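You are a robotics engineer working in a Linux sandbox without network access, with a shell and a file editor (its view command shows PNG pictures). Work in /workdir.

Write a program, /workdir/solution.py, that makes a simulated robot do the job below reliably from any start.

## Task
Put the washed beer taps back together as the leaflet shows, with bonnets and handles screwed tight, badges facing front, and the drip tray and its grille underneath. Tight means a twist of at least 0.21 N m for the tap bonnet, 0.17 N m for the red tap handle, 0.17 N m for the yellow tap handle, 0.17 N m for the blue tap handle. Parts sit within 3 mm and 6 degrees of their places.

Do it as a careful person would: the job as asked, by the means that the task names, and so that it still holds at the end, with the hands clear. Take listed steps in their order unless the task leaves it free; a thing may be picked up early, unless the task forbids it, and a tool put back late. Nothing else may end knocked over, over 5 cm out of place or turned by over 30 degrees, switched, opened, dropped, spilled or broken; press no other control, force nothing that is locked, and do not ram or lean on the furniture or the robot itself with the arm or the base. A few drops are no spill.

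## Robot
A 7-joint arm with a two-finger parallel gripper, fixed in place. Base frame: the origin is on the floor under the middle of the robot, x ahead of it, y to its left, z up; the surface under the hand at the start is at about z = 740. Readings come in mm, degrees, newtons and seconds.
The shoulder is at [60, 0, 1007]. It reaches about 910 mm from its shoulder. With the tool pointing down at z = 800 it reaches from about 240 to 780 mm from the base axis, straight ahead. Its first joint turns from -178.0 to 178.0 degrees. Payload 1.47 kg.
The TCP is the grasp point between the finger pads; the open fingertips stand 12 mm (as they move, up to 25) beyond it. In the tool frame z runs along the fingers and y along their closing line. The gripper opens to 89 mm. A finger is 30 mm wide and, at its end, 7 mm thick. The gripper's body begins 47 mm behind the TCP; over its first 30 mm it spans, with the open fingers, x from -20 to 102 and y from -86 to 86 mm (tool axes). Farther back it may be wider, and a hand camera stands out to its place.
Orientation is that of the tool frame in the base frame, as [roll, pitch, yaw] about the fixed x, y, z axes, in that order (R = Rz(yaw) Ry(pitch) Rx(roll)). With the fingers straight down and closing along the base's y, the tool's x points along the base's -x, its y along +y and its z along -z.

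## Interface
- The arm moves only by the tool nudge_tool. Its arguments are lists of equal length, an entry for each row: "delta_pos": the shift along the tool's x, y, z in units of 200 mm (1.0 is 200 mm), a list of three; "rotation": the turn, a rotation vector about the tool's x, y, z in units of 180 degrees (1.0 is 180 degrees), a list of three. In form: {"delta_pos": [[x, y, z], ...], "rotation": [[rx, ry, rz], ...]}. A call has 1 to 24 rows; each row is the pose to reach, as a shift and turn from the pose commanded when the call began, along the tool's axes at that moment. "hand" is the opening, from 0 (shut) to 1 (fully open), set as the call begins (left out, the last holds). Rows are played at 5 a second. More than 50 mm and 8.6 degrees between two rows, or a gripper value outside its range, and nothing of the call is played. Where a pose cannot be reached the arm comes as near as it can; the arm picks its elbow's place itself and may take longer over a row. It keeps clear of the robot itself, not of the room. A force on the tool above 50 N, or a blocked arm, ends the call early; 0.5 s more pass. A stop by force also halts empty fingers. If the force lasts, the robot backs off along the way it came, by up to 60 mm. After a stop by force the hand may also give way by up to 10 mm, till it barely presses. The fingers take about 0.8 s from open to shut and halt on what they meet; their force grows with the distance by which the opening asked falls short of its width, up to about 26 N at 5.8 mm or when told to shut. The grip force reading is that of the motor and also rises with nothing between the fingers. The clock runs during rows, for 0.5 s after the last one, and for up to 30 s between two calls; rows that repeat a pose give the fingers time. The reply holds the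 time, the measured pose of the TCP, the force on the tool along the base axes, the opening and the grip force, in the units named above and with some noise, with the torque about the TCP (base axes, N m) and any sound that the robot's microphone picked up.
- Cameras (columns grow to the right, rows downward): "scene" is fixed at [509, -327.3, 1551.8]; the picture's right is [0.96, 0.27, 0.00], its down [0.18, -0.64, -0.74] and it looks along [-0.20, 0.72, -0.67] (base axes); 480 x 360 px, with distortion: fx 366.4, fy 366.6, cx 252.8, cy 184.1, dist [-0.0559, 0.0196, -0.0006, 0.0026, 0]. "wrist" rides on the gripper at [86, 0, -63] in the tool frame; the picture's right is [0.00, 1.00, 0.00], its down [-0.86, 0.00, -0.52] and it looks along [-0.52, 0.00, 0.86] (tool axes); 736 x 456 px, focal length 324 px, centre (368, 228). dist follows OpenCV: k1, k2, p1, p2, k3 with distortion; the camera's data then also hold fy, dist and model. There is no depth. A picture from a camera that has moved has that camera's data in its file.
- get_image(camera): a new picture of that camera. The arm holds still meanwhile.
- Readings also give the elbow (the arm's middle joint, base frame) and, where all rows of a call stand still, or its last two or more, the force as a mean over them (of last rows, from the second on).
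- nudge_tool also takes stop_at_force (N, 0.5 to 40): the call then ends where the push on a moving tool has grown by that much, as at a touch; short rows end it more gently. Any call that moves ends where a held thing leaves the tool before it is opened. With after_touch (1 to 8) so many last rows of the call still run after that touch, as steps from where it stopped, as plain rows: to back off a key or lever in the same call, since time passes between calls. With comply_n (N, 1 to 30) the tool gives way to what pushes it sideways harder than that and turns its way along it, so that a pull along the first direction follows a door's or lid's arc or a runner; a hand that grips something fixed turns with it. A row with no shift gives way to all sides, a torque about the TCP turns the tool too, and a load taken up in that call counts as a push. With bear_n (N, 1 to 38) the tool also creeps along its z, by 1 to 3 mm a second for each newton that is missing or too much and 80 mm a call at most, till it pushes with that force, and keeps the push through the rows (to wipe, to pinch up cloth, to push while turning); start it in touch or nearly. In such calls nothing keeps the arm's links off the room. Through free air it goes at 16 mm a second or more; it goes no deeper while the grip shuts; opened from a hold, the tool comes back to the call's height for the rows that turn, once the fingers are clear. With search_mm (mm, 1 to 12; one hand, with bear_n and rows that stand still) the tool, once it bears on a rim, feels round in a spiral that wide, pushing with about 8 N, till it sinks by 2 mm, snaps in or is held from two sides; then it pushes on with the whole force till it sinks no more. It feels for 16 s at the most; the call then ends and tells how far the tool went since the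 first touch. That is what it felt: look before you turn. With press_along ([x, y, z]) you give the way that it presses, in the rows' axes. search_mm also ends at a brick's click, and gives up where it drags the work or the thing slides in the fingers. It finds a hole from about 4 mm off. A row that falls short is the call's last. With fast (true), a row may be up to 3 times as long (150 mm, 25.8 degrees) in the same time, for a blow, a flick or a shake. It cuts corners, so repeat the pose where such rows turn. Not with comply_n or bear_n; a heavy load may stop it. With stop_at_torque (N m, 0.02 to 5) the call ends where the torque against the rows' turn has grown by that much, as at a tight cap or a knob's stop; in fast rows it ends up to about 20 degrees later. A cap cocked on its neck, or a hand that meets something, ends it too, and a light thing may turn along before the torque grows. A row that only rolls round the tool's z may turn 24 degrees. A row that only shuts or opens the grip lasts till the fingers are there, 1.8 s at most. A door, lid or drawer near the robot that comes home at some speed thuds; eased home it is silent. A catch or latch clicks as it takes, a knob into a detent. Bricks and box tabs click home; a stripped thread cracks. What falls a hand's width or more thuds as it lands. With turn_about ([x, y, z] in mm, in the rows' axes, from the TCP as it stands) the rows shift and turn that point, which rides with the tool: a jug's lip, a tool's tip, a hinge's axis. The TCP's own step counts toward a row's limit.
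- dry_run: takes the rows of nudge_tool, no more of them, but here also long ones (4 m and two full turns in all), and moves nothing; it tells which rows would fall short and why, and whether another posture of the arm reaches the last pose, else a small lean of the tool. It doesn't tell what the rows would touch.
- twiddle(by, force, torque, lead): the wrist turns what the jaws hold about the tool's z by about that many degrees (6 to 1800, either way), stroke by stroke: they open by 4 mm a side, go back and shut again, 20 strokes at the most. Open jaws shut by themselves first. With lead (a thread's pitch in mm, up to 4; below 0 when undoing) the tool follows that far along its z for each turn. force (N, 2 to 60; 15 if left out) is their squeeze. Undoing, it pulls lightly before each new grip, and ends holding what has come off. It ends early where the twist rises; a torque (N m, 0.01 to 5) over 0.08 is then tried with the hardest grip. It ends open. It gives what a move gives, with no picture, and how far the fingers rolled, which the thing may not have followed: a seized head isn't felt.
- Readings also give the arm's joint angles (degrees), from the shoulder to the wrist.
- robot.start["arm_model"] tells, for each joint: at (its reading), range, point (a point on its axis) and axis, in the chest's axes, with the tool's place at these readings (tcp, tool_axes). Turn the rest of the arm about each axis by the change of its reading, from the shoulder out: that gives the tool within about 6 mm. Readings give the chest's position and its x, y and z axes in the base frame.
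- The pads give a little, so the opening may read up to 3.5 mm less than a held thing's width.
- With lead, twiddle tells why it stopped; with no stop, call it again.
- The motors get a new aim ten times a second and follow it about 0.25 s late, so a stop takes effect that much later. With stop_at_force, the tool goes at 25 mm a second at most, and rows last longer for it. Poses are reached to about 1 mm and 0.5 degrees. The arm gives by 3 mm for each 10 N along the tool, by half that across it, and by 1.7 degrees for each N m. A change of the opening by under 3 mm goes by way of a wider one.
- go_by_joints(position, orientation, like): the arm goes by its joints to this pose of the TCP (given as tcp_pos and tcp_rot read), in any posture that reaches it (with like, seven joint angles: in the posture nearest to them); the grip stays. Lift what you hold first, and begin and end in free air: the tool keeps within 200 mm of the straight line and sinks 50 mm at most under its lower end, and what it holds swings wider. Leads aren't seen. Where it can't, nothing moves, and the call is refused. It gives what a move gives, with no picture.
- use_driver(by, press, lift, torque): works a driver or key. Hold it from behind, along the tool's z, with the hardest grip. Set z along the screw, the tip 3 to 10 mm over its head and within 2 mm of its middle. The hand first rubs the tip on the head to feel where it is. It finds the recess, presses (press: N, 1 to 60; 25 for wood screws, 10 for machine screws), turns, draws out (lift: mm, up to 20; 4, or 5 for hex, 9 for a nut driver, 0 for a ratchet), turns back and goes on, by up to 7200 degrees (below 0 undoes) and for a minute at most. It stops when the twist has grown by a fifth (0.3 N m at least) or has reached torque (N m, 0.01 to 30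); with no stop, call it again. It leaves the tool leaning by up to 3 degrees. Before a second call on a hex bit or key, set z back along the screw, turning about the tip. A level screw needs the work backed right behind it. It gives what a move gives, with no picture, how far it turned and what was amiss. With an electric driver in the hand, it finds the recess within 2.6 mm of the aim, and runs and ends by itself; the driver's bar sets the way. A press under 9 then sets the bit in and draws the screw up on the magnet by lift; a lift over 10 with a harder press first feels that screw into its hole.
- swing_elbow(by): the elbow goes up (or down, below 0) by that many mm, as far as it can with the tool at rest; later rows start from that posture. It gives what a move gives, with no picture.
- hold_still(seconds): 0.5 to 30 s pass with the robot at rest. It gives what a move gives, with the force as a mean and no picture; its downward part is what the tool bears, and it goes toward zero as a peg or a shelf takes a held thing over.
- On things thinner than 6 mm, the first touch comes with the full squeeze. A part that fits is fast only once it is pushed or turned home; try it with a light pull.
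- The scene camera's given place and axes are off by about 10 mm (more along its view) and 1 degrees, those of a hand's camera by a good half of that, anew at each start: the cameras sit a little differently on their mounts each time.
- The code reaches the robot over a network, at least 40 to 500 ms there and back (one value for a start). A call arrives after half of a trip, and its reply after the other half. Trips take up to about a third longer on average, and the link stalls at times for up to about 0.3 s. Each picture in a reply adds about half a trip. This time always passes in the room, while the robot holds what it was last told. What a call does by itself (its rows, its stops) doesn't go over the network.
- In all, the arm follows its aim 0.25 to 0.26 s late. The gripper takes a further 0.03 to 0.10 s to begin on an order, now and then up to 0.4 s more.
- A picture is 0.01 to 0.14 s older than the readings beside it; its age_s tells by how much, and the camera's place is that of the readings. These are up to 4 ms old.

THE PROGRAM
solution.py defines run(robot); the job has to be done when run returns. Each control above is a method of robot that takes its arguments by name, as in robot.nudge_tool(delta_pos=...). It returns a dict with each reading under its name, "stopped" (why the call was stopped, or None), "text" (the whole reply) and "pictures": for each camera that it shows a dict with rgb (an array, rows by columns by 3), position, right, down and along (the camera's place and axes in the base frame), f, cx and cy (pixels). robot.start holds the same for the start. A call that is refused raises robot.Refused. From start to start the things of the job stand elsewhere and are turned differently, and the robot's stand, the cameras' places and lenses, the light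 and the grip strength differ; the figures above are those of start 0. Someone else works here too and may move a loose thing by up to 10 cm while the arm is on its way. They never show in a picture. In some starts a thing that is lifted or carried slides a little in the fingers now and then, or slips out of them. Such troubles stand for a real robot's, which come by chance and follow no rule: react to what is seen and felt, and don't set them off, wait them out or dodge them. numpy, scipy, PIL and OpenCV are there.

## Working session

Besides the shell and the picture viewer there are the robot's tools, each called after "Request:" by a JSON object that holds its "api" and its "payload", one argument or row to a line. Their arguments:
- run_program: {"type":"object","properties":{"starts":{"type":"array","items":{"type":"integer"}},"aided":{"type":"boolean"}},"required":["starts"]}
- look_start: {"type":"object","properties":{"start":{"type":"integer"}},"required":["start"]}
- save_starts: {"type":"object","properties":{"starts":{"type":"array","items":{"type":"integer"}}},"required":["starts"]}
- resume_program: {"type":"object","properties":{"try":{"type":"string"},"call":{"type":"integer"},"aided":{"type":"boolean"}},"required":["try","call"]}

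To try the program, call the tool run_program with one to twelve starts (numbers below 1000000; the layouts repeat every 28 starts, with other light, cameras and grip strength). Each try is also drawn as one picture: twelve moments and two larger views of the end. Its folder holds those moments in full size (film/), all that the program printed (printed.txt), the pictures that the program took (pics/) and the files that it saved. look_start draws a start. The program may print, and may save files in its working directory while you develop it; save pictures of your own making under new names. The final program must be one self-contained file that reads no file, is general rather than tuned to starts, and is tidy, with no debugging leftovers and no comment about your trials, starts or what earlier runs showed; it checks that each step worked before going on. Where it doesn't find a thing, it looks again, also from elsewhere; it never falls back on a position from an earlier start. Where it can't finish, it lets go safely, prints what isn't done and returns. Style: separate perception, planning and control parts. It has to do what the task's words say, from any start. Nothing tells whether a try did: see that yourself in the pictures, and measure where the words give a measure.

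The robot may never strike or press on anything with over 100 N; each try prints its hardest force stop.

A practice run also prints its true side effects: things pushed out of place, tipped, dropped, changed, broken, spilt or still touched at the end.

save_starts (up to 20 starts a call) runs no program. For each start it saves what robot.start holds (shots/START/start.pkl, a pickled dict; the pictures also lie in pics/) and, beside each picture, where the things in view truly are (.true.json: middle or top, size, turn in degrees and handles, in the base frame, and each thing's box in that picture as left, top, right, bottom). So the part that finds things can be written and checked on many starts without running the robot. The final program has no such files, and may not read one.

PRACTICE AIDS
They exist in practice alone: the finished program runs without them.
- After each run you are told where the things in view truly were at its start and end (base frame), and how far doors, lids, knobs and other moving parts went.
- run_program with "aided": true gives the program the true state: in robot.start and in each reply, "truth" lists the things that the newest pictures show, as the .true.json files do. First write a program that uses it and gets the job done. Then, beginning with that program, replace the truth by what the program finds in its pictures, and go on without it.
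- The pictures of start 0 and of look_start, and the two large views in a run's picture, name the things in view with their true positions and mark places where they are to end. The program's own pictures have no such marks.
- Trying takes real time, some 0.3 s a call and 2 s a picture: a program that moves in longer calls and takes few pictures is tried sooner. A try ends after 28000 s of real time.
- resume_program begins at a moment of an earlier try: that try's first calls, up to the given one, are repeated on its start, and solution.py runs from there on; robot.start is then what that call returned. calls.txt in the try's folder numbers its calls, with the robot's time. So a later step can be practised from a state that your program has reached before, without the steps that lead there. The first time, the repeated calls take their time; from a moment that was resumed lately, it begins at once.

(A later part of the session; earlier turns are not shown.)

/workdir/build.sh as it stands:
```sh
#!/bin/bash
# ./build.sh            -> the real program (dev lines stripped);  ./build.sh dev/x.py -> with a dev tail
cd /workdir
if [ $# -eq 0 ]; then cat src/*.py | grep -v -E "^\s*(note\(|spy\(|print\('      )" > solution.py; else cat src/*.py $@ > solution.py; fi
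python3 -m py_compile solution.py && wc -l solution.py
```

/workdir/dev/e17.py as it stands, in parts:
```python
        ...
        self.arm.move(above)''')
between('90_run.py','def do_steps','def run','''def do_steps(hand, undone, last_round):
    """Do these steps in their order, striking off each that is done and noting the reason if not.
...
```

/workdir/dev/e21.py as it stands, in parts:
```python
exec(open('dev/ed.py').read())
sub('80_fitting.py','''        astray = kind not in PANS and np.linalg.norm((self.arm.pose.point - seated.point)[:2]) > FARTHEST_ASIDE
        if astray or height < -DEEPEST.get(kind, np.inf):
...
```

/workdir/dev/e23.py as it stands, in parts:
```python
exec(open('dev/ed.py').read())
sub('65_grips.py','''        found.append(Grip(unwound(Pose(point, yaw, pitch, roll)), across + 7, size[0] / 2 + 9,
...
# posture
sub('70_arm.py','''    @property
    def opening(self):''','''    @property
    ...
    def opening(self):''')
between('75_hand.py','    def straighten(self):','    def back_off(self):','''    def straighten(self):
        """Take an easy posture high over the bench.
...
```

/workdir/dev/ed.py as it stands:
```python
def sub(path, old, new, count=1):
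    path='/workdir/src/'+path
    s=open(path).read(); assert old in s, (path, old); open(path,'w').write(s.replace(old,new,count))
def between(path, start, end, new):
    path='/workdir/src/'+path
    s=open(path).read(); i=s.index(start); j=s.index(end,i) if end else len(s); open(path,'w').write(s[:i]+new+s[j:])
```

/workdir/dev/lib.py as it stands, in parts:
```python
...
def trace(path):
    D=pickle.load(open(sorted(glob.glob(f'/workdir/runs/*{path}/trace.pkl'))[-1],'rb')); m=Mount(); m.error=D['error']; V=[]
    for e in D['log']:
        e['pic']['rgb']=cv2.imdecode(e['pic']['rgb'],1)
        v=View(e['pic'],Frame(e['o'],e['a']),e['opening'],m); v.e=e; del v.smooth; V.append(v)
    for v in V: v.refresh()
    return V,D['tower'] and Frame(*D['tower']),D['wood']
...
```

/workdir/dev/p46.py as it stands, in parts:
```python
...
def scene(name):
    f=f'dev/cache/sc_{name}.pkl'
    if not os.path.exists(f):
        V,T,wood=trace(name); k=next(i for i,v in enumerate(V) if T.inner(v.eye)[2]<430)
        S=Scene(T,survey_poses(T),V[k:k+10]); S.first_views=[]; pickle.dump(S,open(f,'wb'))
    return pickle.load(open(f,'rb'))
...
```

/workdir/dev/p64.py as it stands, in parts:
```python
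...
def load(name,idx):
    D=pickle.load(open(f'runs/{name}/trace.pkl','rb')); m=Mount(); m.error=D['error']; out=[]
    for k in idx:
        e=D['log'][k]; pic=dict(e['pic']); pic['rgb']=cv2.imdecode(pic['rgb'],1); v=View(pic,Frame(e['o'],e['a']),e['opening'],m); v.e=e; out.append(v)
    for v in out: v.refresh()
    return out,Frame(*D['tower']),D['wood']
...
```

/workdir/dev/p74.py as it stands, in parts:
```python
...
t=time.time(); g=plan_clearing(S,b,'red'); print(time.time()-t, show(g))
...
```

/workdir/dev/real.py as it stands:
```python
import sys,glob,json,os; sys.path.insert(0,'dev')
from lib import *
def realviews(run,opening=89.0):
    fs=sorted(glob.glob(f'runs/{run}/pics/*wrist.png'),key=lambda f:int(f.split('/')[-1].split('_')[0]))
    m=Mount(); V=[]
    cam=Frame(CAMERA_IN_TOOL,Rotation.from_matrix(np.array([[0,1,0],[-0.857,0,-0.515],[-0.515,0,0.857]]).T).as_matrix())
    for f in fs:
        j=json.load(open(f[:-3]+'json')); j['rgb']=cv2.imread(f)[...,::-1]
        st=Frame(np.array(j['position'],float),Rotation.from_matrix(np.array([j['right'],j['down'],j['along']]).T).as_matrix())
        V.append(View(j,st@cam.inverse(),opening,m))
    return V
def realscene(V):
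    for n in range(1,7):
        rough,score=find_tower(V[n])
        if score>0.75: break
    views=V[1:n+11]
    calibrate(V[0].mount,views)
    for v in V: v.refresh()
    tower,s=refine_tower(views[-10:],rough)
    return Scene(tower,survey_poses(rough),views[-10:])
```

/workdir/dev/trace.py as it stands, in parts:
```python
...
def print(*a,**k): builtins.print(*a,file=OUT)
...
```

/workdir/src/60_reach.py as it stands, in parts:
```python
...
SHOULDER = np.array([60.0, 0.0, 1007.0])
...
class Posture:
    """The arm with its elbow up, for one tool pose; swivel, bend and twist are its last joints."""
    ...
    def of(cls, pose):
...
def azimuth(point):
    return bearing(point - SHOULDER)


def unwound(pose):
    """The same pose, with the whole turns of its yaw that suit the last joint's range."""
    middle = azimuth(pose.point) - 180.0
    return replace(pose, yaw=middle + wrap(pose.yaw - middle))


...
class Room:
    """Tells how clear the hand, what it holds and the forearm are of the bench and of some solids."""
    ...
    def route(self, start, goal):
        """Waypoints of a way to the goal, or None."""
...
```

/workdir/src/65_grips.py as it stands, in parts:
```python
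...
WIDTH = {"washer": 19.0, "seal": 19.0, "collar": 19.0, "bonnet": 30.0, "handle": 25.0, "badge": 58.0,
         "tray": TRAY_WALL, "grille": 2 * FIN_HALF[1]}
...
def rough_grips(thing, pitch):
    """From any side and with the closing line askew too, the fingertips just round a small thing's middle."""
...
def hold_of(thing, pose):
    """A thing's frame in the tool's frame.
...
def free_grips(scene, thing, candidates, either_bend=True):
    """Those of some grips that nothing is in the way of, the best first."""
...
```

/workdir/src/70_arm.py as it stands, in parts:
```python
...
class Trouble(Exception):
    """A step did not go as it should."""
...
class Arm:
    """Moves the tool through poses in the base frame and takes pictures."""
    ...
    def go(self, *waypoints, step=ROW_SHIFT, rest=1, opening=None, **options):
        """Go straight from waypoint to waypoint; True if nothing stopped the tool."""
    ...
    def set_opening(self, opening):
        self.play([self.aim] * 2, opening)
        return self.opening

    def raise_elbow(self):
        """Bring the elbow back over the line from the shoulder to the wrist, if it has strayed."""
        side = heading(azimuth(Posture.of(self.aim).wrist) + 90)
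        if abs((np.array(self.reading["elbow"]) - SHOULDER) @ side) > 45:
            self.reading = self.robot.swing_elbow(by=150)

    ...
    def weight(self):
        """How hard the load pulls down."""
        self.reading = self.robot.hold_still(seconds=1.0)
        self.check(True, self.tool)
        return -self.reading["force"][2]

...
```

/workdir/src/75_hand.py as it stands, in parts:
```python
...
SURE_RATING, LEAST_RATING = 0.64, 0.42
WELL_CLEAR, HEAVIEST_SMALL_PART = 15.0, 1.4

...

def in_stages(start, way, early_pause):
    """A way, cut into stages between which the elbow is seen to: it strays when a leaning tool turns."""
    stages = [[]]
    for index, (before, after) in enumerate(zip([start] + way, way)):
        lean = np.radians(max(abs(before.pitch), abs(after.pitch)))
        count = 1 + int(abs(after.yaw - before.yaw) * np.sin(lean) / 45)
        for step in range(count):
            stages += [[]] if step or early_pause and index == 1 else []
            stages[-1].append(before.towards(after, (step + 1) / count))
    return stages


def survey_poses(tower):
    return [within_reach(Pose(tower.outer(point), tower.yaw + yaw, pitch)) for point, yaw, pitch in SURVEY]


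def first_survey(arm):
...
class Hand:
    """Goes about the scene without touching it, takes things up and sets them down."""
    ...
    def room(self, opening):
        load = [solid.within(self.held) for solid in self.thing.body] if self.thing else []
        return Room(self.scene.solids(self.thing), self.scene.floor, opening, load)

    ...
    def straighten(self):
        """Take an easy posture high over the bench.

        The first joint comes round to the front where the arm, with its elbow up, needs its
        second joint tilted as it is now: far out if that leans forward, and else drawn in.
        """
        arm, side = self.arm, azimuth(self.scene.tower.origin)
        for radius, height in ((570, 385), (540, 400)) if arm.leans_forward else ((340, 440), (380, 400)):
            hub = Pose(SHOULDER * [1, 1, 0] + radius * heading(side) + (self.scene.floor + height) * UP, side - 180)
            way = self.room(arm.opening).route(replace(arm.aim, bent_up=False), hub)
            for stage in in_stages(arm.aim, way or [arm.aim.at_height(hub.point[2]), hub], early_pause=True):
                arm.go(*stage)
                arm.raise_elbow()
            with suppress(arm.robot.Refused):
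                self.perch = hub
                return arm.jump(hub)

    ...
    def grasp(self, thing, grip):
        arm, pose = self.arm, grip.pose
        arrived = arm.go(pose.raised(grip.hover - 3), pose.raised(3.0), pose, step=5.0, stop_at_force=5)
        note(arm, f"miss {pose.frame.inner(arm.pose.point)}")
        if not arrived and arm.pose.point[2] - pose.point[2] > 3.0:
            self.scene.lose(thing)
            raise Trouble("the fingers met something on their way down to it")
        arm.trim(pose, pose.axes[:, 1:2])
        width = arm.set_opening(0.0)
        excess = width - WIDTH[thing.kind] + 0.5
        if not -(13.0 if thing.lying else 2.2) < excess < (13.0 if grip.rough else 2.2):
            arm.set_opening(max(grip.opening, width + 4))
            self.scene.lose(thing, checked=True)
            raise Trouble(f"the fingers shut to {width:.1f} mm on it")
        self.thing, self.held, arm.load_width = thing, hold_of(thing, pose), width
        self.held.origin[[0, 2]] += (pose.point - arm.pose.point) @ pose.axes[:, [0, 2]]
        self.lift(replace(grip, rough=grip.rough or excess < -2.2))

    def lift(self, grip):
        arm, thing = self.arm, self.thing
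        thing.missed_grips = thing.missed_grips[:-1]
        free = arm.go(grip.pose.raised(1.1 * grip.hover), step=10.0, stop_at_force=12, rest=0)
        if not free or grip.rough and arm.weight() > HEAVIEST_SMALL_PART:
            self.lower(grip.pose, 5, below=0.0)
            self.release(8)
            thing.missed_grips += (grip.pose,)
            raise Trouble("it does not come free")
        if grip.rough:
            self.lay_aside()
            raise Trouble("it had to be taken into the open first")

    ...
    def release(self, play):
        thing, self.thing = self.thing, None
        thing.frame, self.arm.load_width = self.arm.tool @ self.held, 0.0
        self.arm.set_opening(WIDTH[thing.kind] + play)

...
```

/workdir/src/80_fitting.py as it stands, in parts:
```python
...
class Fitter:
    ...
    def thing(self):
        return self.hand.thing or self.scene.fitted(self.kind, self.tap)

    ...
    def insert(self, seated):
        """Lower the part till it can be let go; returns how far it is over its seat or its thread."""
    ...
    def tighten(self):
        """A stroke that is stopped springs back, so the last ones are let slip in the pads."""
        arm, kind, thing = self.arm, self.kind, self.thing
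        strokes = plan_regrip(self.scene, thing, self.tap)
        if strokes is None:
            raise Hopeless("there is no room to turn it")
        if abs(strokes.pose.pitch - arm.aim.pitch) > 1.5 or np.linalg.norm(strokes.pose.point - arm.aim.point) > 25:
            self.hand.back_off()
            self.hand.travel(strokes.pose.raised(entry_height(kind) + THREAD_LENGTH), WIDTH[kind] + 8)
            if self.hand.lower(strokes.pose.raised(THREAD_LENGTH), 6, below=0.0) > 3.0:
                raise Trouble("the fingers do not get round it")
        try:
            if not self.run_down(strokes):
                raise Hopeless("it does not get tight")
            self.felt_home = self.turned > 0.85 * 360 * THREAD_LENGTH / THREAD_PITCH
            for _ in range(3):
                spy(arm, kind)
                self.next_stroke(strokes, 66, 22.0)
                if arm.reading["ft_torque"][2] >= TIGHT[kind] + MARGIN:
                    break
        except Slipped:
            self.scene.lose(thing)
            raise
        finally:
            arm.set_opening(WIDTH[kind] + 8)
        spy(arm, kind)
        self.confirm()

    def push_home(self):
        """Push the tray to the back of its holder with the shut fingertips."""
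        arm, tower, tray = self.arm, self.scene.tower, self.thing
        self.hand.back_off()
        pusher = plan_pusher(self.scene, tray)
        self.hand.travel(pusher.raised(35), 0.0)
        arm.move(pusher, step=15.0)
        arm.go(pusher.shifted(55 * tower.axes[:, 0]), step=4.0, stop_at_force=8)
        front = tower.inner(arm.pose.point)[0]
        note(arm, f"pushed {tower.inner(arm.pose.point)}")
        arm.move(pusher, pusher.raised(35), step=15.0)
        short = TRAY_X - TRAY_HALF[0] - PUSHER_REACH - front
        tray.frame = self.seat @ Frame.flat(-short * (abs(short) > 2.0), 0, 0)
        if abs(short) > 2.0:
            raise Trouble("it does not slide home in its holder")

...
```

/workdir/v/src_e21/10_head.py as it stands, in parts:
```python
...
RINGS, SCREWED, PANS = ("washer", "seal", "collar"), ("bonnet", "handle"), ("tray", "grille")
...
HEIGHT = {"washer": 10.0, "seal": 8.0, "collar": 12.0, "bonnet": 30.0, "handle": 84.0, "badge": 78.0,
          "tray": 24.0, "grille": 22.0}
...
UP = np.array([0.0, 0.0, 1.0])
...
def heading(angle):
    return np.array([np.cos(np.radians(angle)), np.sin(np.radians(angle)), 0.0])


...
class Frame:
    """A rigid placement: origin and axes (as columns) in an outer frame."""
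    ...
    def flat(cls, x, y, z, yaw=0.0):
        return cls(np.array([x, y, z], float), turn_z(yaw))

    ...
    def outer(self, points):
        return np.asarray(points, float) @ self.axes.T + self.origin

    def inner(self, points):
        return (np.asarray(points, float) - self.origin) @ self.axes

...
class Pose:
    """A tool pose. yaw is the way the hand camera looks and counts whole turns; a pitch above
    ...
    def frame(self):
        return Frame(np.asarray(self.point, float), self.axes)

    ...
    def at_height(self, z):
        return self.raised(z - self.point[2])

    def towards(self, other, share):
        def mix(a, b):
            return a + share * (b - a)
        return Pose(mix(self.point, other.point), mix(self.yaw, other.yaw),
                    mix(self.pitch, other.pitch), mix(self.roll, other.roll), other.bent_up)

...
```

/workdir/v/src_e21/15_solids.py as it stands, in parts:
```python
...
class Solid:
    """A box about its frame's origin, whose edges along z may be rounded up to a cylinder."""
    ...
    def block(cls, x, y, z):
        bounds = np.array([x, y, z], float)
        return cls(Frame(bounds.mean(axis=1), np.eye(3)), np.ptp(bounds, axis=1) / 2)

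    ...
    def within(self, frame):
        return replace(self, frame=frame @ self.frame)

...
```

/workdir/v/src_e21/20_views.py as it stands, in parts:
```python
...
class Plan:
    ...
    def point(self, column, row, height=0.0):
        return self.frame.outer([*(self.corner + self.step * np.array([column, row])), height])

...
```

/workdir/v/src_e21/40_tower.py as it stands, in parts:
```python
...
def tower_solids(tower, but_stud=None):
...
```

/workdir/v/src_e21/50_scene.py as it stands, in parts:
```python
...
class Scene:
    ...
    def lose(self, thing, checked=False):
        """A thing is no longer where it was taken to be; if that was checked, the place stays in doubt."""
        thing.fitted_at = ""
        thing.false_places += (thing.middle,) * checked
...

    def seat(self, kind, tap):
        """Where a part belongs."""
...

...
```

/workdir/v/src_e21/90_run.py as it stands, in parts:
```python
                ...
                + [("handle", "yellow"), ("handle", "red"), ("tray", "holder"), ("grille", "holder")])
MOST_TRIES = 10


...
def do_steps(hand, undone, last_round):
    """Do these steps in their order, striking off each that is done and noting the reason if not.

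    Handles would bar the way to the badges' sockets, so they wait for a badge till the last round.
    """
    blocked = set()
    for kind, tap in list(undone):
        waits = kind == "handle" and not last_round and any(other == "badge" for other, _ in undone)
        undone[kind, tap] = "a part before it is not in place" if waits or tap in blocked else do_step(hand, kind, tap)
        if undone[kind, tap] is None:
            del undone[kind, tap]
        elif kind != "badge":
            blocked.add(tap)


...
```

```bash
cd /workdir && cat > dev/e24.py <<'E'
exec(open('dev/ed.py').read())
between('75_hand.py','        arm, side = self.arm, azimuth(self.scene.tower.origin)','            with suppress(arm.robot.Refused):','''        arm, room = self.arm, self.room(self.arm.opening)
        sides = azimuth(self.scene.tower.origin) + np.array([-20, 0, -35, 20])
        for radius, height in ((570, 385), (540, 400)) if arm.leans_forward else ((340, 440), (380, 400)):
            middle = SHOULDER * [1, 1, 0] + (self.scene.floor + height) * UP
            hub = max((Pose(middle + radius * heading(side), side - 180) for side in sides), key=room.clearance)
            way = room.route(replace(arm.aim, bent_up=False), hub)
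            if way is None:
                arm.go(arm.aim.at_height(hub.point[2]), stop_at_force=15)
            for stage in in_stages(arm.aim, way, early_pause=True) if way else ():
                arm.go(*stage)
                arm.raise_elbow()
''')
sub('75_hand.py','''        self.arm.set_opening(WIDTH[thing.kind] + play)''','''        self.arm.set_opening(max(WIDTH[thing.kind], self.arm.opening - 3.0) + play)''')
sub('75_hand.py','''        self.thing, self.held, arm.load_width = thing, hold_of(thing, pose), width
''','''        self.thing, self.held = thing, hold_of(thing, pose)
        arm.load_width = min(width, HEIGHT[thing.kind]) if grip.rough else width
''')
sub('80_fitting.py','''        except Slipped:
            self.scene.lose(thing)
''','''        except Slipped:
            self.scene.lose(thing, checked=True)
''')
sub('80_fitting.py','''        tray.frame = self.seat @ Frame.flat(-short * (abs(short) > 2.0), 0, 0)
        if abs(short) > 2.0:
            raise Trouble("it does not slide home in its holder")''','''        stuck = abs(short + self.seat.inner(tray.frame.origin)[0]) < 0.5
        tray.frame = self.seat @ Frame.flat(-short * (abs(short) > 2.0), 0, 0)
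        if abs(short) > 2.0:
            raise (Hopeless if stuck and short > 4.0 else Trouble)("it does not slide home in its holder")''')
sub('90_run.py','''    Handles would bar the way to the badges' sockets, so they wait for a badge till the last round.
''','''    Handles would bar the way to the badges' sockets, and the tray that to a part that has fallen
    into its holder, so they wait for these till the last round.
''')
sub('90_run.py','''        waits = kind == "handle" and not last_round and any(other == "badge" for other, _ in undone)''','''        waits = not last_round and any(other in WAITS_FOR.get(kind, ()) for other, _ in undone)''')
sub('90_run.py','''MOST_TRIES = 10
''','''WAITS_FOR = {"handle": ("badge",), "tray": RINGS + SCREWED + ("badge",)}
MOST_TRIES = 10
''')
E
python dev/e24.py && cat > dev/x11.py <<'E'


class Spy:
    def __init__(s,r): s.r=r; s.start=r.start; s.Refused=r.Refused
    def __getattr__(s,n):
        def f(**k):
            try: a=getattr(s.r,n)(**k)
            except s.Refused as e: print('REFUSED',n,str(e)[:300]); raise
            if 'joint angles' in a: print(n[:5],np.round(a['joint angles']).astype(int),np.round(a['tcp_pos']).astype(int),np.round(a['elbow']).astype(int),(a['stopped'] or '')[:40])
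            return a
        return f
def run(robot):
    class S:
        tower=Frame.flat(325,559,740,45); floor=740.0
        def solids(s,t): return tower_solids(s.tower)+[Solid.block((-90,20),(-110,110),(200,330)).within(s.tower)]
    arm=Arm(Spy(robot)); arm.aim=unwound(arm.aim); print(robot.start['joint angles'],azimuth(arm.aim.point),arm.wound_up)
    hand=Hand(arm,S()); hand.straighten(); print('wound',arm.wound_up)
E
./build.sh dev/x11.py
```

```text
2907 solution.py
```

Request:
{"api": "resume_program", "payload": {
  "try": "042_start1032",
  "call": 279
}}

```text
start 1032: the program ran to its end; ended at 581 s after 8 calls; force stops 0; side effects: none; picture: runs/043_start1032/film.png
truly, at the start (base frame, mm): ball washer middle [308.0, 231.0, 745.0], turned 0.0 degrees; seal ring middle [480.0, 349.0, 744.0], turned -70.0 degrees; brass collar middle [359.0, 384.0, 746.0], turned -11.0 degrees; red badge middle [79.0, 690.0, 785.0], turned -53.0 degrees; ball washer middle [454.0, 484.0, 745.0], turned -82.0 degrees; seal ring middle [266.0, 378.0, 744.0], turned 135.0 degrees; yellow badge middle [143.0, 738.0, 785.0], turned -53.0 degrees; ball washer middle [372.0, 140.0, 745.0], turned 146.0 degrees; seal ring middle [539.0, 206.0, 744.0], turned -52.0 degrees; brass collar middle [447.0, 132.0, 746.0], turned -42.0 degrees; blue badge middle [16.0, 642.0, 785.0], turned -53.0 degrees; drip tray middle [170.0, 373.0, 752.0], turned -48.0 degrees; drip grille middle [541.0, 387.0, 751.0], turned -45.0 degrees; tap bonnet middle [347.0, 318.0, 755.0], turned 136.0 degrees; red tap handle middle [81.0, 545.0, 796.0], turned 131.0 degrees; tap bonnet middle [423.0, 379.0, 755.0], turned 109.0 degrees
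truly, at the end (base frame, mm): brass collar middle [275.0, 508.0, 977.0], turned -105.0 degrees; red badge middle [271.0, 613.0, 993.0], turned -45.0 degrees; ball washer middle [454.0, 484.0, 745.0], turned -82.0 degrees; seal ring middle [266.0, 378.0, 744.0], turned 135.0 degrees; yellow badge middle [325.0, 559.0, 993.0], turned -45.0 degrees; brass collar middle [328.0, 455.0, 977.0], turned -43.0 degrees; blue badge middle [379.0, 505.0, 993.0], turned -45.0 degrees; drip tray middle [170.0, 373.0, 752.0], turned -48.0 degrees; drip grille middle [541.0, 387.0, 751.0], turned -45.0 degrees; tap bonnet middle [274.0, 508.0, 956.0], turned -114.0 degrees; red tap handle middle [81.0, 545.0, 796.0], turned 131.0 degrees; tap bonnet middle [423.0, 379.0, 755.0], turned 109.0 degrees; yellow tap handle middle [137.0, 594.0, 796.0], turned 131.0 degrees; tap bonnet middle [328.0, 454.0, 956.0], turned -127.0 degrees; blue tap handle middle [328.0, 454.0, 1025.0], turned -35.0 degrees; handle rest middle [81.0, 545.0, 754.0], turned -49.0 degrees
[155.7, 87.9, -112.1, 126.9, 84.1, 58.7, -12.2] 67.61298078048083 False
nudge [ 157   93 -129  131   78   74  -15] [ 240  438 1120] [-197  152 1025] 
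swing [ 157   93 -129  131   77   74  -15] [ 240  438 1120] [-195  151 1025] 
nudge [ 139   93 -136  124   82   95  -25] [ 278  420 1122] [-142  217 1032] 
swing [ 139   93 -136  124   82   95  -25] [ 278  420 1121] [-142  217 1032] 
REFUSED go_by_joints it found no way there; nothing moved
nudge [ 139   93 -136  124   82   95  -25] [ 278  420 1121] [-142  217 1032] 
swing [ 139   93 -136  124   82   95  -25] [ 278  420 1121] [-142  217 1032] 
REFUSED go_by_joints it found no way there; nothing moved
wound False
```

```bash
cd /workdir && python - <<'E'
s=open('dev/x11.py').read()
i=s.index('    hand=Hand')
open('dev/x12.py','w').write(s[:i]+'''    print(arm.aim, Posture.of(arm.aim))
    r=robot.swing_elbow(by=150); print(r['text'][:260])
    hand=Hand(arm,S()); _p=arm.play
    def play(poses,*a,**k):
        x=_p(poses,*a,**k); print(poses[-1],len(poses),[l for l in arm.reading['text'].split('\\n') if 'reach' in l]); return x
    arm.play=play
    hand.straighten()
''')
E
./build.sh dev/x12.py; ls runs/042_start1032/film; python - <<'E'
import sys; sys.path.insert(0,'/workdir/dev')
import os; os.chdir('/workdir')
from real import *
V=realviews('042_start1032')
T=Frame.flat(325,559,740,45)
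for i,v in enumerate(V[12:]):
    p=unwound(Pose.of(v.tool,0)); P=Posture.of(p)
    print(i+12,T.inner(p.point).round(),'yaw',round(p.yaw-45),'p',round(p.pitch),'sw',round(P.swivel),'b',round(P.bend),'tw',round(P.twist),'st',round(P.stretch))
E
```

```text
2913 solution.py
00_0s.png
01_55s.png
02_95s.png
03_141s.png
04_199s.png
05_282s.png
06_350s.png
07_488s.png
08_672s.png
09_830s.png
10_970s.png
11_1085s.png
12 [-117. -183.  330.] yaw -265 p 22 sw 21 b 84 tw 74 st 502
13 [-90. 266. 124.] yaw -188 p -30 sw -37 b 45 tw 83 st 551
14 [ -7.  75. 309.] yaw -180 p -30 sw -20 b 45 tw 41 st 518
15 [ -5.  75. 276.] yaw -180 p -30 sw -23 b 41 tw 45 st 506
16 [-167.  277.  123.] yaw -188 p -30 sw -40 b 45 tw 91 st 517
17 [ -8. -80. 308.] yaw -180 p -30 sw -12 b 37 tw 22 st 459
18 [ -8. -78. 277.] yaw -180 p -30 sw -14 b 32 tw 24 st 446
19 [-13. 255. 122.] yaw -189 p -30 sw -33 b 47 tw 73 st 591
20 [ -7.  -2. 308.] yaw -180 p -30 sw -17 b 40 tw 33 st 484
21 [ -7.  -1. 276.] yaw -180 p -30 sw -19 b 36 tw 35 st 472
22 [-262. -329.   53.] yaw -145 p 0 sw 0 b 29 tw -55 st 269
23 [-72. -77. 304.] yaw -146 p 0 sw 0 b 78 tw -20 st 533
24 [ -98. -402.   51.] yaw -145 p 0 sw 0 b 40 tw -57 st 448
25 [-72. -78. 303.] yaw -146 p 0 sw 0 b 78 tw -20 st 533
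26 [-164. -244.   71.] yaw -125 p 0 sw 0 b 35 tw -60 st 348
27 [-72. -76. 311.] yaw -75 p 0 sw 0 b 79 tw -90 st 536
28 [-217. -391.   51.] yaw -145 p 0 sw 0 b 32 tw -62 st 335
29 [-72. -77. 304.] yaw -146 p 0 sw 0 b 77 tw -20 st 532
30 [-246.  155.  140.] yaw -75 p 0 sw 0 b 51 tw -58 st 437
31 [-253.  171.  171.] yaw -63 p -12 sw 15 b 51 tw -81 st 435
32 [-230.  168.  172.] yaw -133 p -12 sw 0 b 39 tw 0 st 411
33 [-225.  146.  171.] yaw -203 p -12 sw -15 b 51 tw 81 st 434
34 [-248.  154.  136.] yaw -75 p 0 sw 0 b 50 tw -57 st 433
35 [-73. -78. 362.] yaw -75 p 0 sw 0 b 87 tw -90 st 564
36 [-243. -222.   51.] yaw -125 p 0 sw -1 b 28 tw -57 st 266
37 [-75.  -3. 302.] yaw -118 p 0 sw 0 b 79 tw -40 st 549
38 [ -39. -258.   52.] yaw -165 p 0 sw 0 b 42 tw -20 st 470
39 [-72.  -1. 302.] yaw -158 p 0 sw 0 b 79 tw 0 st 552
40 [-154. -187.   71.] yaw -145 p 0 sw 0 b 36 tw -32 st 357
41 [-73.  -2. 311.] yaw -18 p 0 sw 0 b 80 tw -140 st 556
42 [-102. -157.   53.] yaw -95 p -48 sw 59 b 59 tw -141 st 429
43 [-83.   2. 305.] yaw -188 p -48 sw -57 b 31 tw 79 st 391
44 [-114.  156.  138.] yaw -175 p -16 sw -15 b 38 tw 46 st 473
```

Request:
{"api": "resume_program", "payload": {
  "try": "042_start1032",
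  "call": 279
}}

```text
start 1032: the program ran to its end; ended at 582 s after 9 calls; force stops 0; side effects: none; picture: runs/044_start1032/film.png
truly, at the start (base frame, mm): ball washer middle [308.0, 231.0, 745.0], turned 0.0 degrees; seal ring middle [480.0, 349.0, 744.0], turned -70.0 degrees; brass collar middle [359.0, 384.0, 746.0], turned -11.0 degrees; red badge middle [79.0, 690.0, 785.0], turned -53.0 degrees; ball washer middle [454.0, 484.0, 745.0], turned -82.0 degrees; seal ring middle [266.0, 378.0, 744.0], turned 135.0 degrees; yellow badge middle [143.0, 738.0, 785.0], turned -53.0 degrees; ball washer middle [372.0, 140.0, 745.0], turned 146.0 degrees; seal ring middle [539.0, 206.0, 744.0], turned -52.0 degrees; brass collar middle [447.0, 132.0, 746.0], turned -42.0 degrees; blue badge middle [16.0, 642.0, 785.0], turned -53.0 degrees; drip tray middle [170.0, 373.0, 752.0], turned -48.0 degrees; drip grille middle [541.0, 387.0, 751.0], turned -45.0 degrees; tap bonnet middle [347.0, 318.0, 755.0], turned 136.0 degrees; red tap handle middle [81.0, 545.0, 796.0], turned 131.0 degrees; tap bonnet middle [423.0, 379.0, 755.0], turned 109.0 degrees
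truly, at the end (base frame, mm): brass collar middle [275.0, 508.0, 977.0], turned -105.0 degrees; red badge middle [271.0, 613.0, 993.0], turned -45.0 degrees; ball washer middle [454.0, 484.0, 745.0], turned -82.0 degrees; seal ring middle [266.0, 378.0, 744.0], turned 135.0 degrees; yellow badge middle [325.0, 559.0, 993.0], turned -45.0 degrees; brass collar middle [328.0, 455.0, 977.0], turned -43.0 degrees; blue badge middle [379.0, 505.0, 993.0], turned -45.0 degrees; drip tray middle [170.0, 373.0, 752.0], turned -48.0 degrees; drip grille middle [541.0, 387.0, 751.0], turned -45.0 degrees; tap bonnet middle [274.0, 508.0, 956.0], turned -114.0 degrees; red tap handle middle [81.0, 545.0, 796.0], turned 131.0 degrees; tap bonnet middle [423.0, 379.0, 755.0], turned 109.0 degrees; yellow tap handle middle [137.0, 594.0, 796.0], turned 131.0 degrees; tap bonnet middle [328.0, 454.0, 956.0], turned -127.0 degrees; blue tap handle middle [328.0, 454.0, 1025.0], turned -35.0 degrees; handle rest middle [81.0, 545.0, 754.0], turned -49.0 degrees
[155.7, 87.9, -112.1, 126.9, 84.1, 58.7, -12.2] 67.61298078048083 False
Pose(point=array([ 266.9,  502.3, 1044.4]), yaw=np.float64(-142.99999999999997), pitch=np.float64(-48.39999999999999), roll=np.float64(-0.09999999999999377), bent_up=False) Posture(neck=array([ 119.76602513,  390.8872436 , 1208.25673971]), wrist=array([ 158.14126541,  325.96631297, 1198.84325472]), forearm=array([ 0.24895356,  0.82687412, -0.50428297]), stretch=np.float64(390.7551401449463), swivel=-58.63222575606156, bend=np.float64(31.074237765084572), twist=np.float64(80.470172189446))
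time_s: 574.5
tcp_pos: [266.9, 502.2, 1044.3]
tcp_rot: [-180.0, -48.4, 37.0]
force: [-0.4, -0.1, 0.3]
ft_torque: [0.03, 0.01, 0.01]
opening: 25.5
grasp_force: 0.0
joint angles: [155.7, 88.0, -112.1, 126.9, 84.1, 58.7, -12.2]
elbow: [-184.9, 164.8, 1038.7]
out 
nudge [ 157   93 -129  131   78   74  -15] [ 240  438 1120] [-196  153 1026] 
Pose(point=array([ 240.23973673,  437.57573591, 1120.        ]), yaw=np.float64(-142.99999999999997), pitch=np.float64(-48.39999999999999), roll=np.float64(-0.09999999999999377), bent_up=False) 6 []
swing [ 157   93 -129  131   78   74  -15] [ 240  438 1120] [-196  153 1026] 
nudge [ 139   93 -136  124   82   95  -25] [ 278  420 1121] [-141  223 1029] 
Pose(point=array([ 465.60187896,  400.48360239, 1125.        ]), yaw=np.float64(-135.36379727908542), pitch=0.0, roll=0.0, bent_up=False) 12 ["out of reach, approached as far as the arm can: row 3 (row 3: the arm would meet the robot's body; short by 14.0 mm and 4.0 degrees)"]
swing [ 139   93 -136  124   82   95  -24] [ 278  420 1121] [-141  223 1029] 
REFUSED go_by_joints it found no way there; nothing moved
nudge [ 139   93 -136  124   82   95  -24] [ 278  420 1121] [-141  223 1029] 
Pose(point=array([ 444.25441165,  379.40551805, 1140.        ]), yaw=np.float64(-135.36379727908542), pitch=np.float64(0.0), roll=np.float64(0.0), bent_up=False) 9 ["out of reach, approached as far as the arm can: row 1 (row 1: the arm would meet the robot's body; short by 9.0 mm and 2.0 degrees)"]
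swing [ 139   93 -136  124   82   95  -24] [ 278  420 1121] [-141  223 1029] 
REFUSED go_by_joints it found no way there; nothing moved
```

```bash
cd /workdir && cat > dev/e25.py <<'E'
exec(open('dev/ed.py').read())
between('75_hand.py','def in_stages(','def survey_poses','''def in_stages(start, way, early_pause):
    """A way, cut into stages between which the elbow is seen to: it strays where the forearm ought to swivel."""
    stages, swivel = [[]], Posture.of(start).swivel
    for index, (before, after) in enumerate(zip([start] + way, way)):
        count = 1 + int(abs(after.yaw - before.yaw) / 8 + np.linalg.norm(after.point - before.point) / 60)
        for step in range(1, count + 1):
            pose = before.towards(after, step / count)
            pause = abs(Posture.of(pose).swivel - swivel) > SWIVEL_PER_STAGE
            stages[-1] += [pose] * (pause or step == count)
            if pause or early_pause and index == 0 and step == count:
                stages.append([])
                swivel = Posture.of(pose).swivel
    return [stage for stage in stages if stage]


''')
sub('75_hand.py','WELL_CLEAR, HEAVIEST_SMALL_PART = 15.0, 1.4','WELL_CLEAR, HEAVIEST_SMALL_PART, SWIVEL_PER_STAGE = 15.0, 1.4, 27.0')
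sub('75_hand.py','''            stages[-1] += [pose] * (pause or step == count)
''','''            if pause or step == count:
                stages[-1].append(pose)
''')
sub('75_hand.py','''                arm.go(*stage)
                arm.raise_elbow()
            with suppress''','''                arrived = arm.go(*stage)
                arm.raise_elbow()
                if not arrived:
                    break
            with suppress''')
E
python dev/e25.py && cat > dev/p75.py <<'E'
from real import *
T=Frame.flat(325,559,740,45)
a=Pose(T.outer((-102,-157,53)),-50,-48); b=Pose(T.outer((-83,2,305)),-143,-48)
w=Room(tower_solids(T)+[Solid.block((-90,20),(-110,-60),(200,330)).within(T)],740,19).route(a,b)
for s in in_stages(a,w,False): print([(T.inner(p.point).round(),round(p.yaw),round(Posture.of(p).swivel),round(Posture.of(p).bend)) for p in s])
E
python dev/p75.py; cat > dev/x13.py <<'E'


_choose=Hand.choose; N={}
def _stress(scene): return np.linalg.norm(scene.tower.origin[:2]-(325,559))>8
def steps(scene): return [("washer","blue"),("seal","blue"),("bonnet","blue")][2:] if _stress(scene) else _steps(scene)[:13]
def choose(self,things,tap):
    if _stress(self.scene) and things:
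        n=N[things[0].kind]=N.get(things[0].kind,0)+1
        th=next((t for t in things if t.lying),None) or min(things,key=lambda t:self.scene.tower.inner(t.middle)[0])
        if n<=3:
            C=[g for p in (-55,-62,-69) for i,g in enumerate(rough_grips(th,p)) if i%3==(1 if n<3 else 2) and abs(g.pose.roll)==(12 if th.lying else 24)]
            if th.lying: C=[g for g in C if (g.opening>47 if n==3 else g.opening<41)]
            G=free_grips(self.scene,th,C)
            if G:
                g=min(G,key=lambda g:g.cost+0.05*abs(Posture.of(g.pose).swivel)); print('ROUGH',th.lying,g); return th,g
        return _choose(self,[th],tap)
    return _choose(self,things,tap)
Hand.choose=choose
E
./build.sh dev/trace.py dev/x13.py
```

```text
[(array([-105., -192.,   67.]), -50, 55, 63), (array([-215., -110.,  430.]), -96, 34, 50), (array([-206.,  -98.,  418.]), -101, 28, 42)]
[(array([-176.,  -63.,  380.]), -115, 1, 24)]
[(array([-147.,  -28.,  342.]), -129, -38, 22)]
[(array([-118.,    7.,  305.]), -143, -58, 34), (array([-83.,   2., 305.]), -143, -58, 32)]
2984 solution.py
```

Request:
{"api": "run_program", "payload": {
  "starts": [1032,1028],
  "aided": true
}}

```text
start 1032: the program ran to its end; ended at 588 s after 303 calls; force stops 0; side effects: none; picture: runs/045_start1032/film.png
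truly, at the start (base frame, mm): ball washer middle [308.0, 231.0, 745.0], turned 0.0 degrees; seal ring middle [480.0, 349.0, 744.0], turned -70.0 degrees; brass collar middle [359.0, 384.0, 746.0], turned -11.0 degrees; red badge middle [79.0, 690.0, 785.0], turned -53.0 degrees; ball washer middle [454.0, 484.0, 745.0], turned -82.0 degrees; seal ring middle [266.0, 378.0, 744.0], turned 135.0 degrees; yellow badge middle [143.0, 738.0, 785.0], turned -53.0 degrees; ball washer middle [372.0, 140.0, 745.0], turned 146.0 degrees; seal ring middle [539.0, 206.0, 744.0], turned -52.0 degrees; brass collar middle [447.0, 132.0, 746.0], turned -42.0 degrees; blue badge middle [16.0, 642.0, 785.0], turned -53.0 degrees; drip tray middle [170.0, 373.0, 752.0], turned -48.0 degrees; drip grille middle [541.0, 387.0, 751.0], turned -45.0 degrees; tap bonnet middle [347.0, 318.0, 755.0], turned 136.0 degrees; red tap handle middle [81.0, 545.0, 796.0], turned 131.0 degrees; tap bonnet middle [423.0, 379.0, 755.0], turned 109.0 degrees
truly, at the end (base frame, mm): brass collar middle [274.0, 508.0, 977.0], turned -105.0 degrees; red badge middle [271.0, 613.0, 993.0], turned -45.0 degrees; ball washer middle [221.0, 562.0, 955.0], turned -117.0 degrees; seal ring middle [266.0, 378.0, 744.0], turned 135.0 degrees; brass collar middle [319.0, 702.0, 746.0], turned 60.0 degrees; yellow badge middle [325.0, 559.0, 993.0], turned -45.0 degrees; brass collar middle [328.0, 454.0, 977.0], turned -43.0 degrees; blue badge middle [379.0, 505.0, 993.0], turned -45.0 degrees; drip tray middle [170.0, 373.0, 752.0], turned -48.0 degrees; drip grille middle [541.0, 387.0, 751.0], turned -45.0 degrees; tap bonnet middle [274.0, 508.0, 956.0], turned -157.0 degrees; red tap handle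 middle [81.0, 545.0, 796.0], turned 131.0 degrees; tap bonnet middle [423.0, 379.0, 755.0], turned 109.0 degrees; yellow tap handle middle [137.0, 594.0, 796.0], turned 131.0 degrees; tap bonnet middle [328.0, 454.0, 956.0], turned -172.0 degrees; blue tap handle middle [328.0, 454.0, 1025.0], turned -36.0 degrees

start 1028: the program ran to its end; ended at 281 s after 146 calls; force stops 0; side effects: none; picture: runs/045_start1028/film.png
truly, at the start (base frame, mm): ball washer middle [696.0, 305.0, 745.0], turned -47.0 degrees; seal ring middle [586.0, 137.0, 744.0], turned 49.0 degrees; brass collar middle [649.0, 146.0, 746.0], turned 132.0 degrees; red badge middle [311.0, 717.0, 785.0], turned -47.0 degrees; ball washer middle [673.0, 188.0, 745.0], turned 7.0 degrees; seal ring middle [556.0, 375.0, 744.0], turned -59.0 degrees; brass collar middle [503.0, 187.0, 746.0], turned -36.0 degrees; yellow badge middle [369.0, 772.0, 785.0], turned -47.0 degrees; ball washer middle [582.0, 348.0, 745.0], turned -143.0 degrees; seal ring middle [557.0, 210.0, 744.0], turned -136.0 degrees; brass collar middle [614.0, 188.0, 746.0], turned 38.0 degrees; blue badge middle [252.0, 663.0, 785.0], turned -47.0 degrees; drip tray middle [383.0, 383.0, 752.0], turned -48.0 degrees; drip grille middle [750.0, 369.0, 751.0], turned -43.0 degrees; tap bonnet middle [604.0, 396.0, 755.0], turned 154.0 degrees; red tap handle middle [295.0, 554.0, 796.0], turned 128.0 degrees
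truly, at the end (base frame, mm): ball washer middle [696.0, 305.0, 745.0], turned -47.0 degrees; seal ring middle [586.0, 137.0, 744.0], turned 49.0 degrees; brass collar middle [649.0, 146.0, 746.0], turned 132.0 degrees; red badge middle [311.0, 717.0, 785.0], turned -47.0 degrees; ball washer middle [673.0, 188.0, 745.0], turned 7.0 degrees; seal ring middle [556.0, 375.0, 744.0], turned -59.0 degrees; brass collar middle [503.0, 187.0, 746.0], turned -36.0 degrees; yellow badge middle [369.0, 772.0, 785.0], turned -47.0 degrees; ball washer middle [582.0, 348.0, 745.0], turned -143.0 degrees; seal ring middle [557.0, 210.0, 744.0], turned -136.0 degrees; brass collar middle [614.0, 188.0, 746.0], turned 38.0 degrees; blue badge middle [252.0, 663.0, 785.0], turned -47.0 degrees; drip tray middle [383.0, 383.0, 752.0], turned -48.0 degrees; drip grille middle [750.0, 369.0, 751.0], turned -43.0 degrees; tap bonnet middle [604.0, 396.0, 755.0], turned 154.0 degrees; red tap handle middle [295.0, 554.0, 796.0], turned 128.0 degrees
```

```bash
cd /workdir; cut -c1-230 runs/045_start1028/log.txt | grep -v "spy\|^   \[[0-9]*\] [0-9]*s [0-9]* +" | head -50; grep -E "holds|TROUBLE|STRAINED|END|CRASH|Error" runs/045_start1032/log.txt | cut -c1-170
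```

```text
tower [537.2 558.6 739.6] 44.99 mount [ -4.3  -0.1 -12.6  -0.    0.1  -0.1] missing []
bonnet blue cpu 11
ROUGH False Grip(pose=Pose(point=array([542.6, 289.4, 777.8]), yaw=-120.00000000000006, pitch=-55, roll=24, bent_up=True), opening=np.float64(43.171020054295035), hover=np.float64(24.0), cost=np.float64(13.52547601768717), rough=T
      hover [-0.1  0.5  0. ] [0. 0. 0.] 0.85
   [13] 61s miss [-0.   0.  -0.3] F [0.3, -0.4, -0.6] Tz 0.01 w 43.2 0.2 
Setback with the bonnet (blue): it does not come free.
   [13] 70s TROUBLE it does not come free at [-186.6 -193.6   38.1] F [-0.5, 0.2, 0.1] Tz 0.0 w 38.5 0.1 
bonnet blue cpu 12
ROUGH False Grip(pose=Pose(point=array([547.1, 303.8, 777.9]), yaw=-190.0, pitch=-55, roll=24, bent_up=False), opening=np.float64(41.21884796579262), hover=np.float64(24.0), cost=np.float64(10.875226848001564), rough=True)
      hover [ 2.5 -0.6 -0. ] [-0.  0. -0.] 0.70
      again [ 2.3 -1.2  0. ] 0.60
ROUGH False Grip(pose=Pose(point=array([559.2, 279.5, 780.8]), yaw=-39.99999999999994, pitch=-55, roll=24, bent_up=False), opening=np.float64(42.00467855949195), hover=np.float64(24.0), cost=np.float64(12.381318920612385), rough=T
      hover [-0.7  0.1  0. ] [0. 0. 0.] 0.65
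   [19] 127s miss [ 0.3 -0.4  0.6] F [0.3, 0.3, -1.5] Tz 0.02 w 42.0 0.0 
Setback with the bonnet (blue): it had to be taken into the open first.
   [19] 151s TROUBLE it had to be taken into the open first at [-265.   300.1  150.9] F [0.4, -0.5, -0.4] Tz 0.0 w 42.2 0.1 
      sighting (array([-283.6,  294.3,   14.7]), array([0., 0., 1.]), True) 0.92
      made out (array([-283.5,  294.5,   14.6]), array([0., 0., 1.])) 0.78
   [30] 191s found [-283.5  294.5   14.6] axis [0. 0. 1.] F [0.1, -0.2, -0.5] Tz 0.01 w 88.7 0.0 
bonnet blue cpu 19
      hover [ 0.  -0.4  0. ] [0. 0. 0.] 0.82
   [31] 200s miss [-0.4 -0.8  0.4] F [0.6, -0.5, 0.7] Tz 0.0 w 42.0 0.1 
   [31] 204s holds [-283.7  294.3   14.6] axis [0. 0. 1.] yaw -95 pitch -8 q [ 77  26   5 110   6  38 -54] F [1.2, 0.7, -1.3] Tz 0.01 w 29.7 28.0 
   [32] 214s rests at 0.1 off [ 0.2 -0.1] turn 0 F [1.0, 0.3, 0.9] Tz 0.03 w 29.7 28.4 in row 7: the force on the tool 
   [32] 217s lets go off [0.5 7.2 4. ] F [0.3, 2.1, -0.8] Tz -0.02 w 29.7 27.9 
All parts are in place, and the bonnets and handles are tight.
   [36] 281s END F [0.0, 0.0, -0.6] Tz 0.04 w 88.5 0.1 
   [13] 66s holds [-81.3 267.   45. ] axis [0. 0. 1.] yaw -188 pitch -30 q [ 76  41  26  85 -55  54  90] F [-0.6, 0.1, -0.9] Tz 0.02 w 57.9 21.1 
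   [16] 90s holds [-160.7  277.4   45. ] axis [0. 0. 1.] yaw -188 pitch -30 q [ 83  33  23  96 -53  52  98] F [0.8, -0.5, -1.0] Tz 0.03 w 58.1 21.1 
   [19] 116s holds [ -2.1 255.8  45. ] axis [0. 0. 1.] yaw -189 pitch -30 q [ 76  50  22  69 -51  54  80] F [0.1, 0.1, -0.4] Tz 0.01 w 57.8 20.5 
   [22] 138s holds [-262.5 -328.8    5. ] axis [0. 0. 1.] yaw -145 pitch 0 q [ 46  -4 -22 155  -3  29 -53] F [0.6, -0.4, -0.5] Tz 0.0 w 18.2 21.0 
   [24] 162s holds [ -97.4 -400.6    4. ] axis [0. 0. 1.] yaw -145 pitch -0 q [ 36  25 -14 116   9  40 -63] F [0.0, 0.5, 0.0] Tz -0.01 w 19.3 20.8 
   [26] 186s holds [-164.7 -242.3   15. ] axis [0. 0. 1.] yaw -125 pitch 0 q [ 43   6  -2 138   0  36 -60] F [-1.0, -0.4, -0.7] Tz 0.02 w 30.0 20.7 
   [32] 283s holds [-215.1 -388.2    6. ] axis [0. 0. 1.] yaw -145 pitch -0 q [ 40   8 -20 141   5  32 -65] F [0.8, 0.2, -0.1] Tz -0.04 w 18.6 20.5 
   [34] 306s holds [-244.   155.2   56. ] axis [0. 0. 1.] yaw -75 pitch -0 q [ 69  12  24 118  -6  51 -54] F [0.9, -0.3, -0.7] Tz 0.0 w 24.2 21.0 
   [40] 384s holds [-243.2 -219.9    5. ] axis [0. 0. 1.] yaw -125 pitch -0 q [ 40  -4   3 156   0  28 -57] F [0.0, -0.3, 0.5] Tz 0.02 w 18.8 20.8 
   [42] 409s holds [ -37.9 -257.7    4. ] axis [0. 0. 1.] yaw -165 pitch 0 q [ 38  28   1 110  -1  42 -20] F [-0.4, 0.4, -0.2] Tz 0.04 w 19.1 21.5 
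   [44] 438s holds [-154.7 -185.7   15. ] axis [0. 0. 1.] yaw -95 pitch 0 q [ 46   7   2 137  -1  36 -81] F [-0.4, 0.6, -0.6] Tz 0.02 w 29.5 21.4 
   [50] 522s holds [ -99.4 -147.1    6. ] axis [0. 0. 1.] yaw -95 pitch -48 q [  44   27  -11  120   63   63 -142] F [0.0, -0.2, -0.5] Tz 0.04 w 18.6 20.3 
   [52] 563s holds [  38.2 -143.9    5. ] axis [0. 0. 1.] yaw -75 pitch -44 q [  42   58  -10   63   48   86 -131] F [-0.8, 1.3, 0.1] Tz 0.02 w 18.9 20.9 
   [53] 588s END F [0.7, 0.2, -0.2] Tz 0.0 w 88.4 0.1 
```

```bash
cd /workdir && python - <<'E'
import pickle,numpy as np
D=pickle.load(open('runs/045_start1028/trace.pkl','rb'))
for c in D['calls']:
    if 56<c[1]<72 or 125<c[1]<145: print(c[0],c[1],c[5].round(1),c[7],c[11])
import glob
for f in sorted(glob.glob('runs/04[015]*/trace.pkl')):
    D=pickle.load(open(f,'rb')); F=np.array([c[11][2] for c in D['calls'][:14]]); print(f,F.mean().round(2),F.std().round(2))
E
grep -c "does not come free" runs/0[34]*/log.txt | grep -v ":0"; grep -c "into the open first\.$" runs/0[34]*/log.txt | grep -v ":0"
```

```text
play 57.1 [512.1 270.  815.7] None [-0.2, -0.2, 0.9]
play 58.1 [542.6 288.3 801.8] None [-0.3, -0.5, -0.1]
raise_elbow 59.2 [542.6 288.2 801.9] None [0.2, -0.2, -0.6]
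play 61.3 [542.4 289.4 777.9] None [0.3, -0.4, -0.6]
play 62.7 [542.1 290.4 779.5] None [-1.6, 1.0, 2.8]
play 64.3 [541.8 289.3 804.1] None [-0.2, -0.5, -0.8]
play 67.5 [542.9 289.8 782.6] None [1.0, -0.6, -0.4]
play 68.7 [542.6 290.  779.6] None [0.6, -0.6, 3.6]
play 69.9 [542.1 289.7 777.7] None [-0.5, 0.2, 0.1]
play 71.8 [542.2 289.5 801. ] None [-0.5, 0.0, -0.9]
play 127.0 [558.2 279.9 780.7] None [0.3, 0.3, -1.5]
play 128.4 [559.1 279.3 783. ] None [0.3, -0.2, 4.5]
play 130.0 [558.5 279.6 806.9] None [0.2, 0.8, -1.1]
play 135.5 [261.3 426.3 958.3] None [0.5, 0.4, -0.3]
play 137.3 [151.9 480.5 975.1] None [-0.2, 0.1, -0.6]
play 139.3 [137.7 584.9 889.6] None [-0.9, 0.6, -1.2]
raise_elbow 140.5 [138.  585.  889.6] None [-0.3, 0.6, -1.2]
play 143.9 [138.  582.8 824.2] None [0.2, -0.1, -0.4]
runs/040_start147/trace.pkl -0.11 0.47
runs/040_start150/trace.pkl -0.18 0.51
runs/040_start155/trace.pkl 0.0 0.38
runs/040_start158/trace.pkl 0.15 0.5
runs/040_start160/trace.pkl -0.16 0.61
runs/040_start4/trace.pkl 0.11 0.55
runs/041_start147/trace.pkl -0.15 0.45
runs/041_start155/trace.pkl 0.01 0.38
runs/041_start160/trace.pkl -0.1 0.61
runs/041_start176/trace.pkl 0.08 0.54
runs/045_start1028/trace.pkl 0.14 0.59
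runs/045_start1032/trace.pkl 0.32 0.41
runs/039_start165/log.txt:2
runs/045_start1028/log.txt:2
runs/036_start147/log.txt:1
runs/036_start155/log.txt:1
runs/036_start159/log.txt:2
runs/036_start160/log.txt:1
runs/036_start165/log.txt:1
runs/036_start176/log.txt:1
runs/036_start4/log.txt:1
runs/038_start160/log.txt:1
runs/038_start176/log.txt:1
runs/039_start143/log.txt:1
runs/039_start165/log.txt:1
runs/039_start176/log.txt:1
runs/040_start150/log.txt:1
runs/040_start155/log.txt:1
runs/040_start158/log.txt:1
runs/040_start160/log.txt:1
runs/041_start155/log.txt:2
runs/041_start160/log.txt:2
runs/041_start176/log.txt:1
runs/045_start1028/log.txt:1
```

```bash
cd /workdir && cat > dev/e26.py <<'E'
exec(open('dev/ed.py').read())
sub('75_hand.py','WELL_CLEAR, HEAVIEST_SMALL_PART, SWIVEL_PER_STAGE = 15.0, 1.4, 27.0','''WELL_CLEAR, SWIVEL_PER_STAGE = 15.0, 27.0
TOO_HEAVY_FOR = {"washer": 1.4, "seal": 1.4, "collar": 1.4, "bonnet": 1.9, "handle": 1.6}''')
sub('75_hand.py','arm.weight() > HEAVIEST_SMALL_PART','arm.weight() > TOO_HEAVY_FOR[thing.kind]')
sub('70_arm.py','hold_still(seconds=1.0)','hold_still(seconds=2.0)')
E
python dev/e26.py && ./build.sh && python dev/unused.py; awk 'length>120' solution.py; cp solution.py dev/cand_046.py; rm -rf v/src_e26; cp -r src v/src_e26
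```

```text
2877 solution.py
unused run 2862
locals tray_shape 819 {'eye'}
locals leaflet_shape 1113 {'eye'}
locals plan_clearing 1944 {'_tap'}
```

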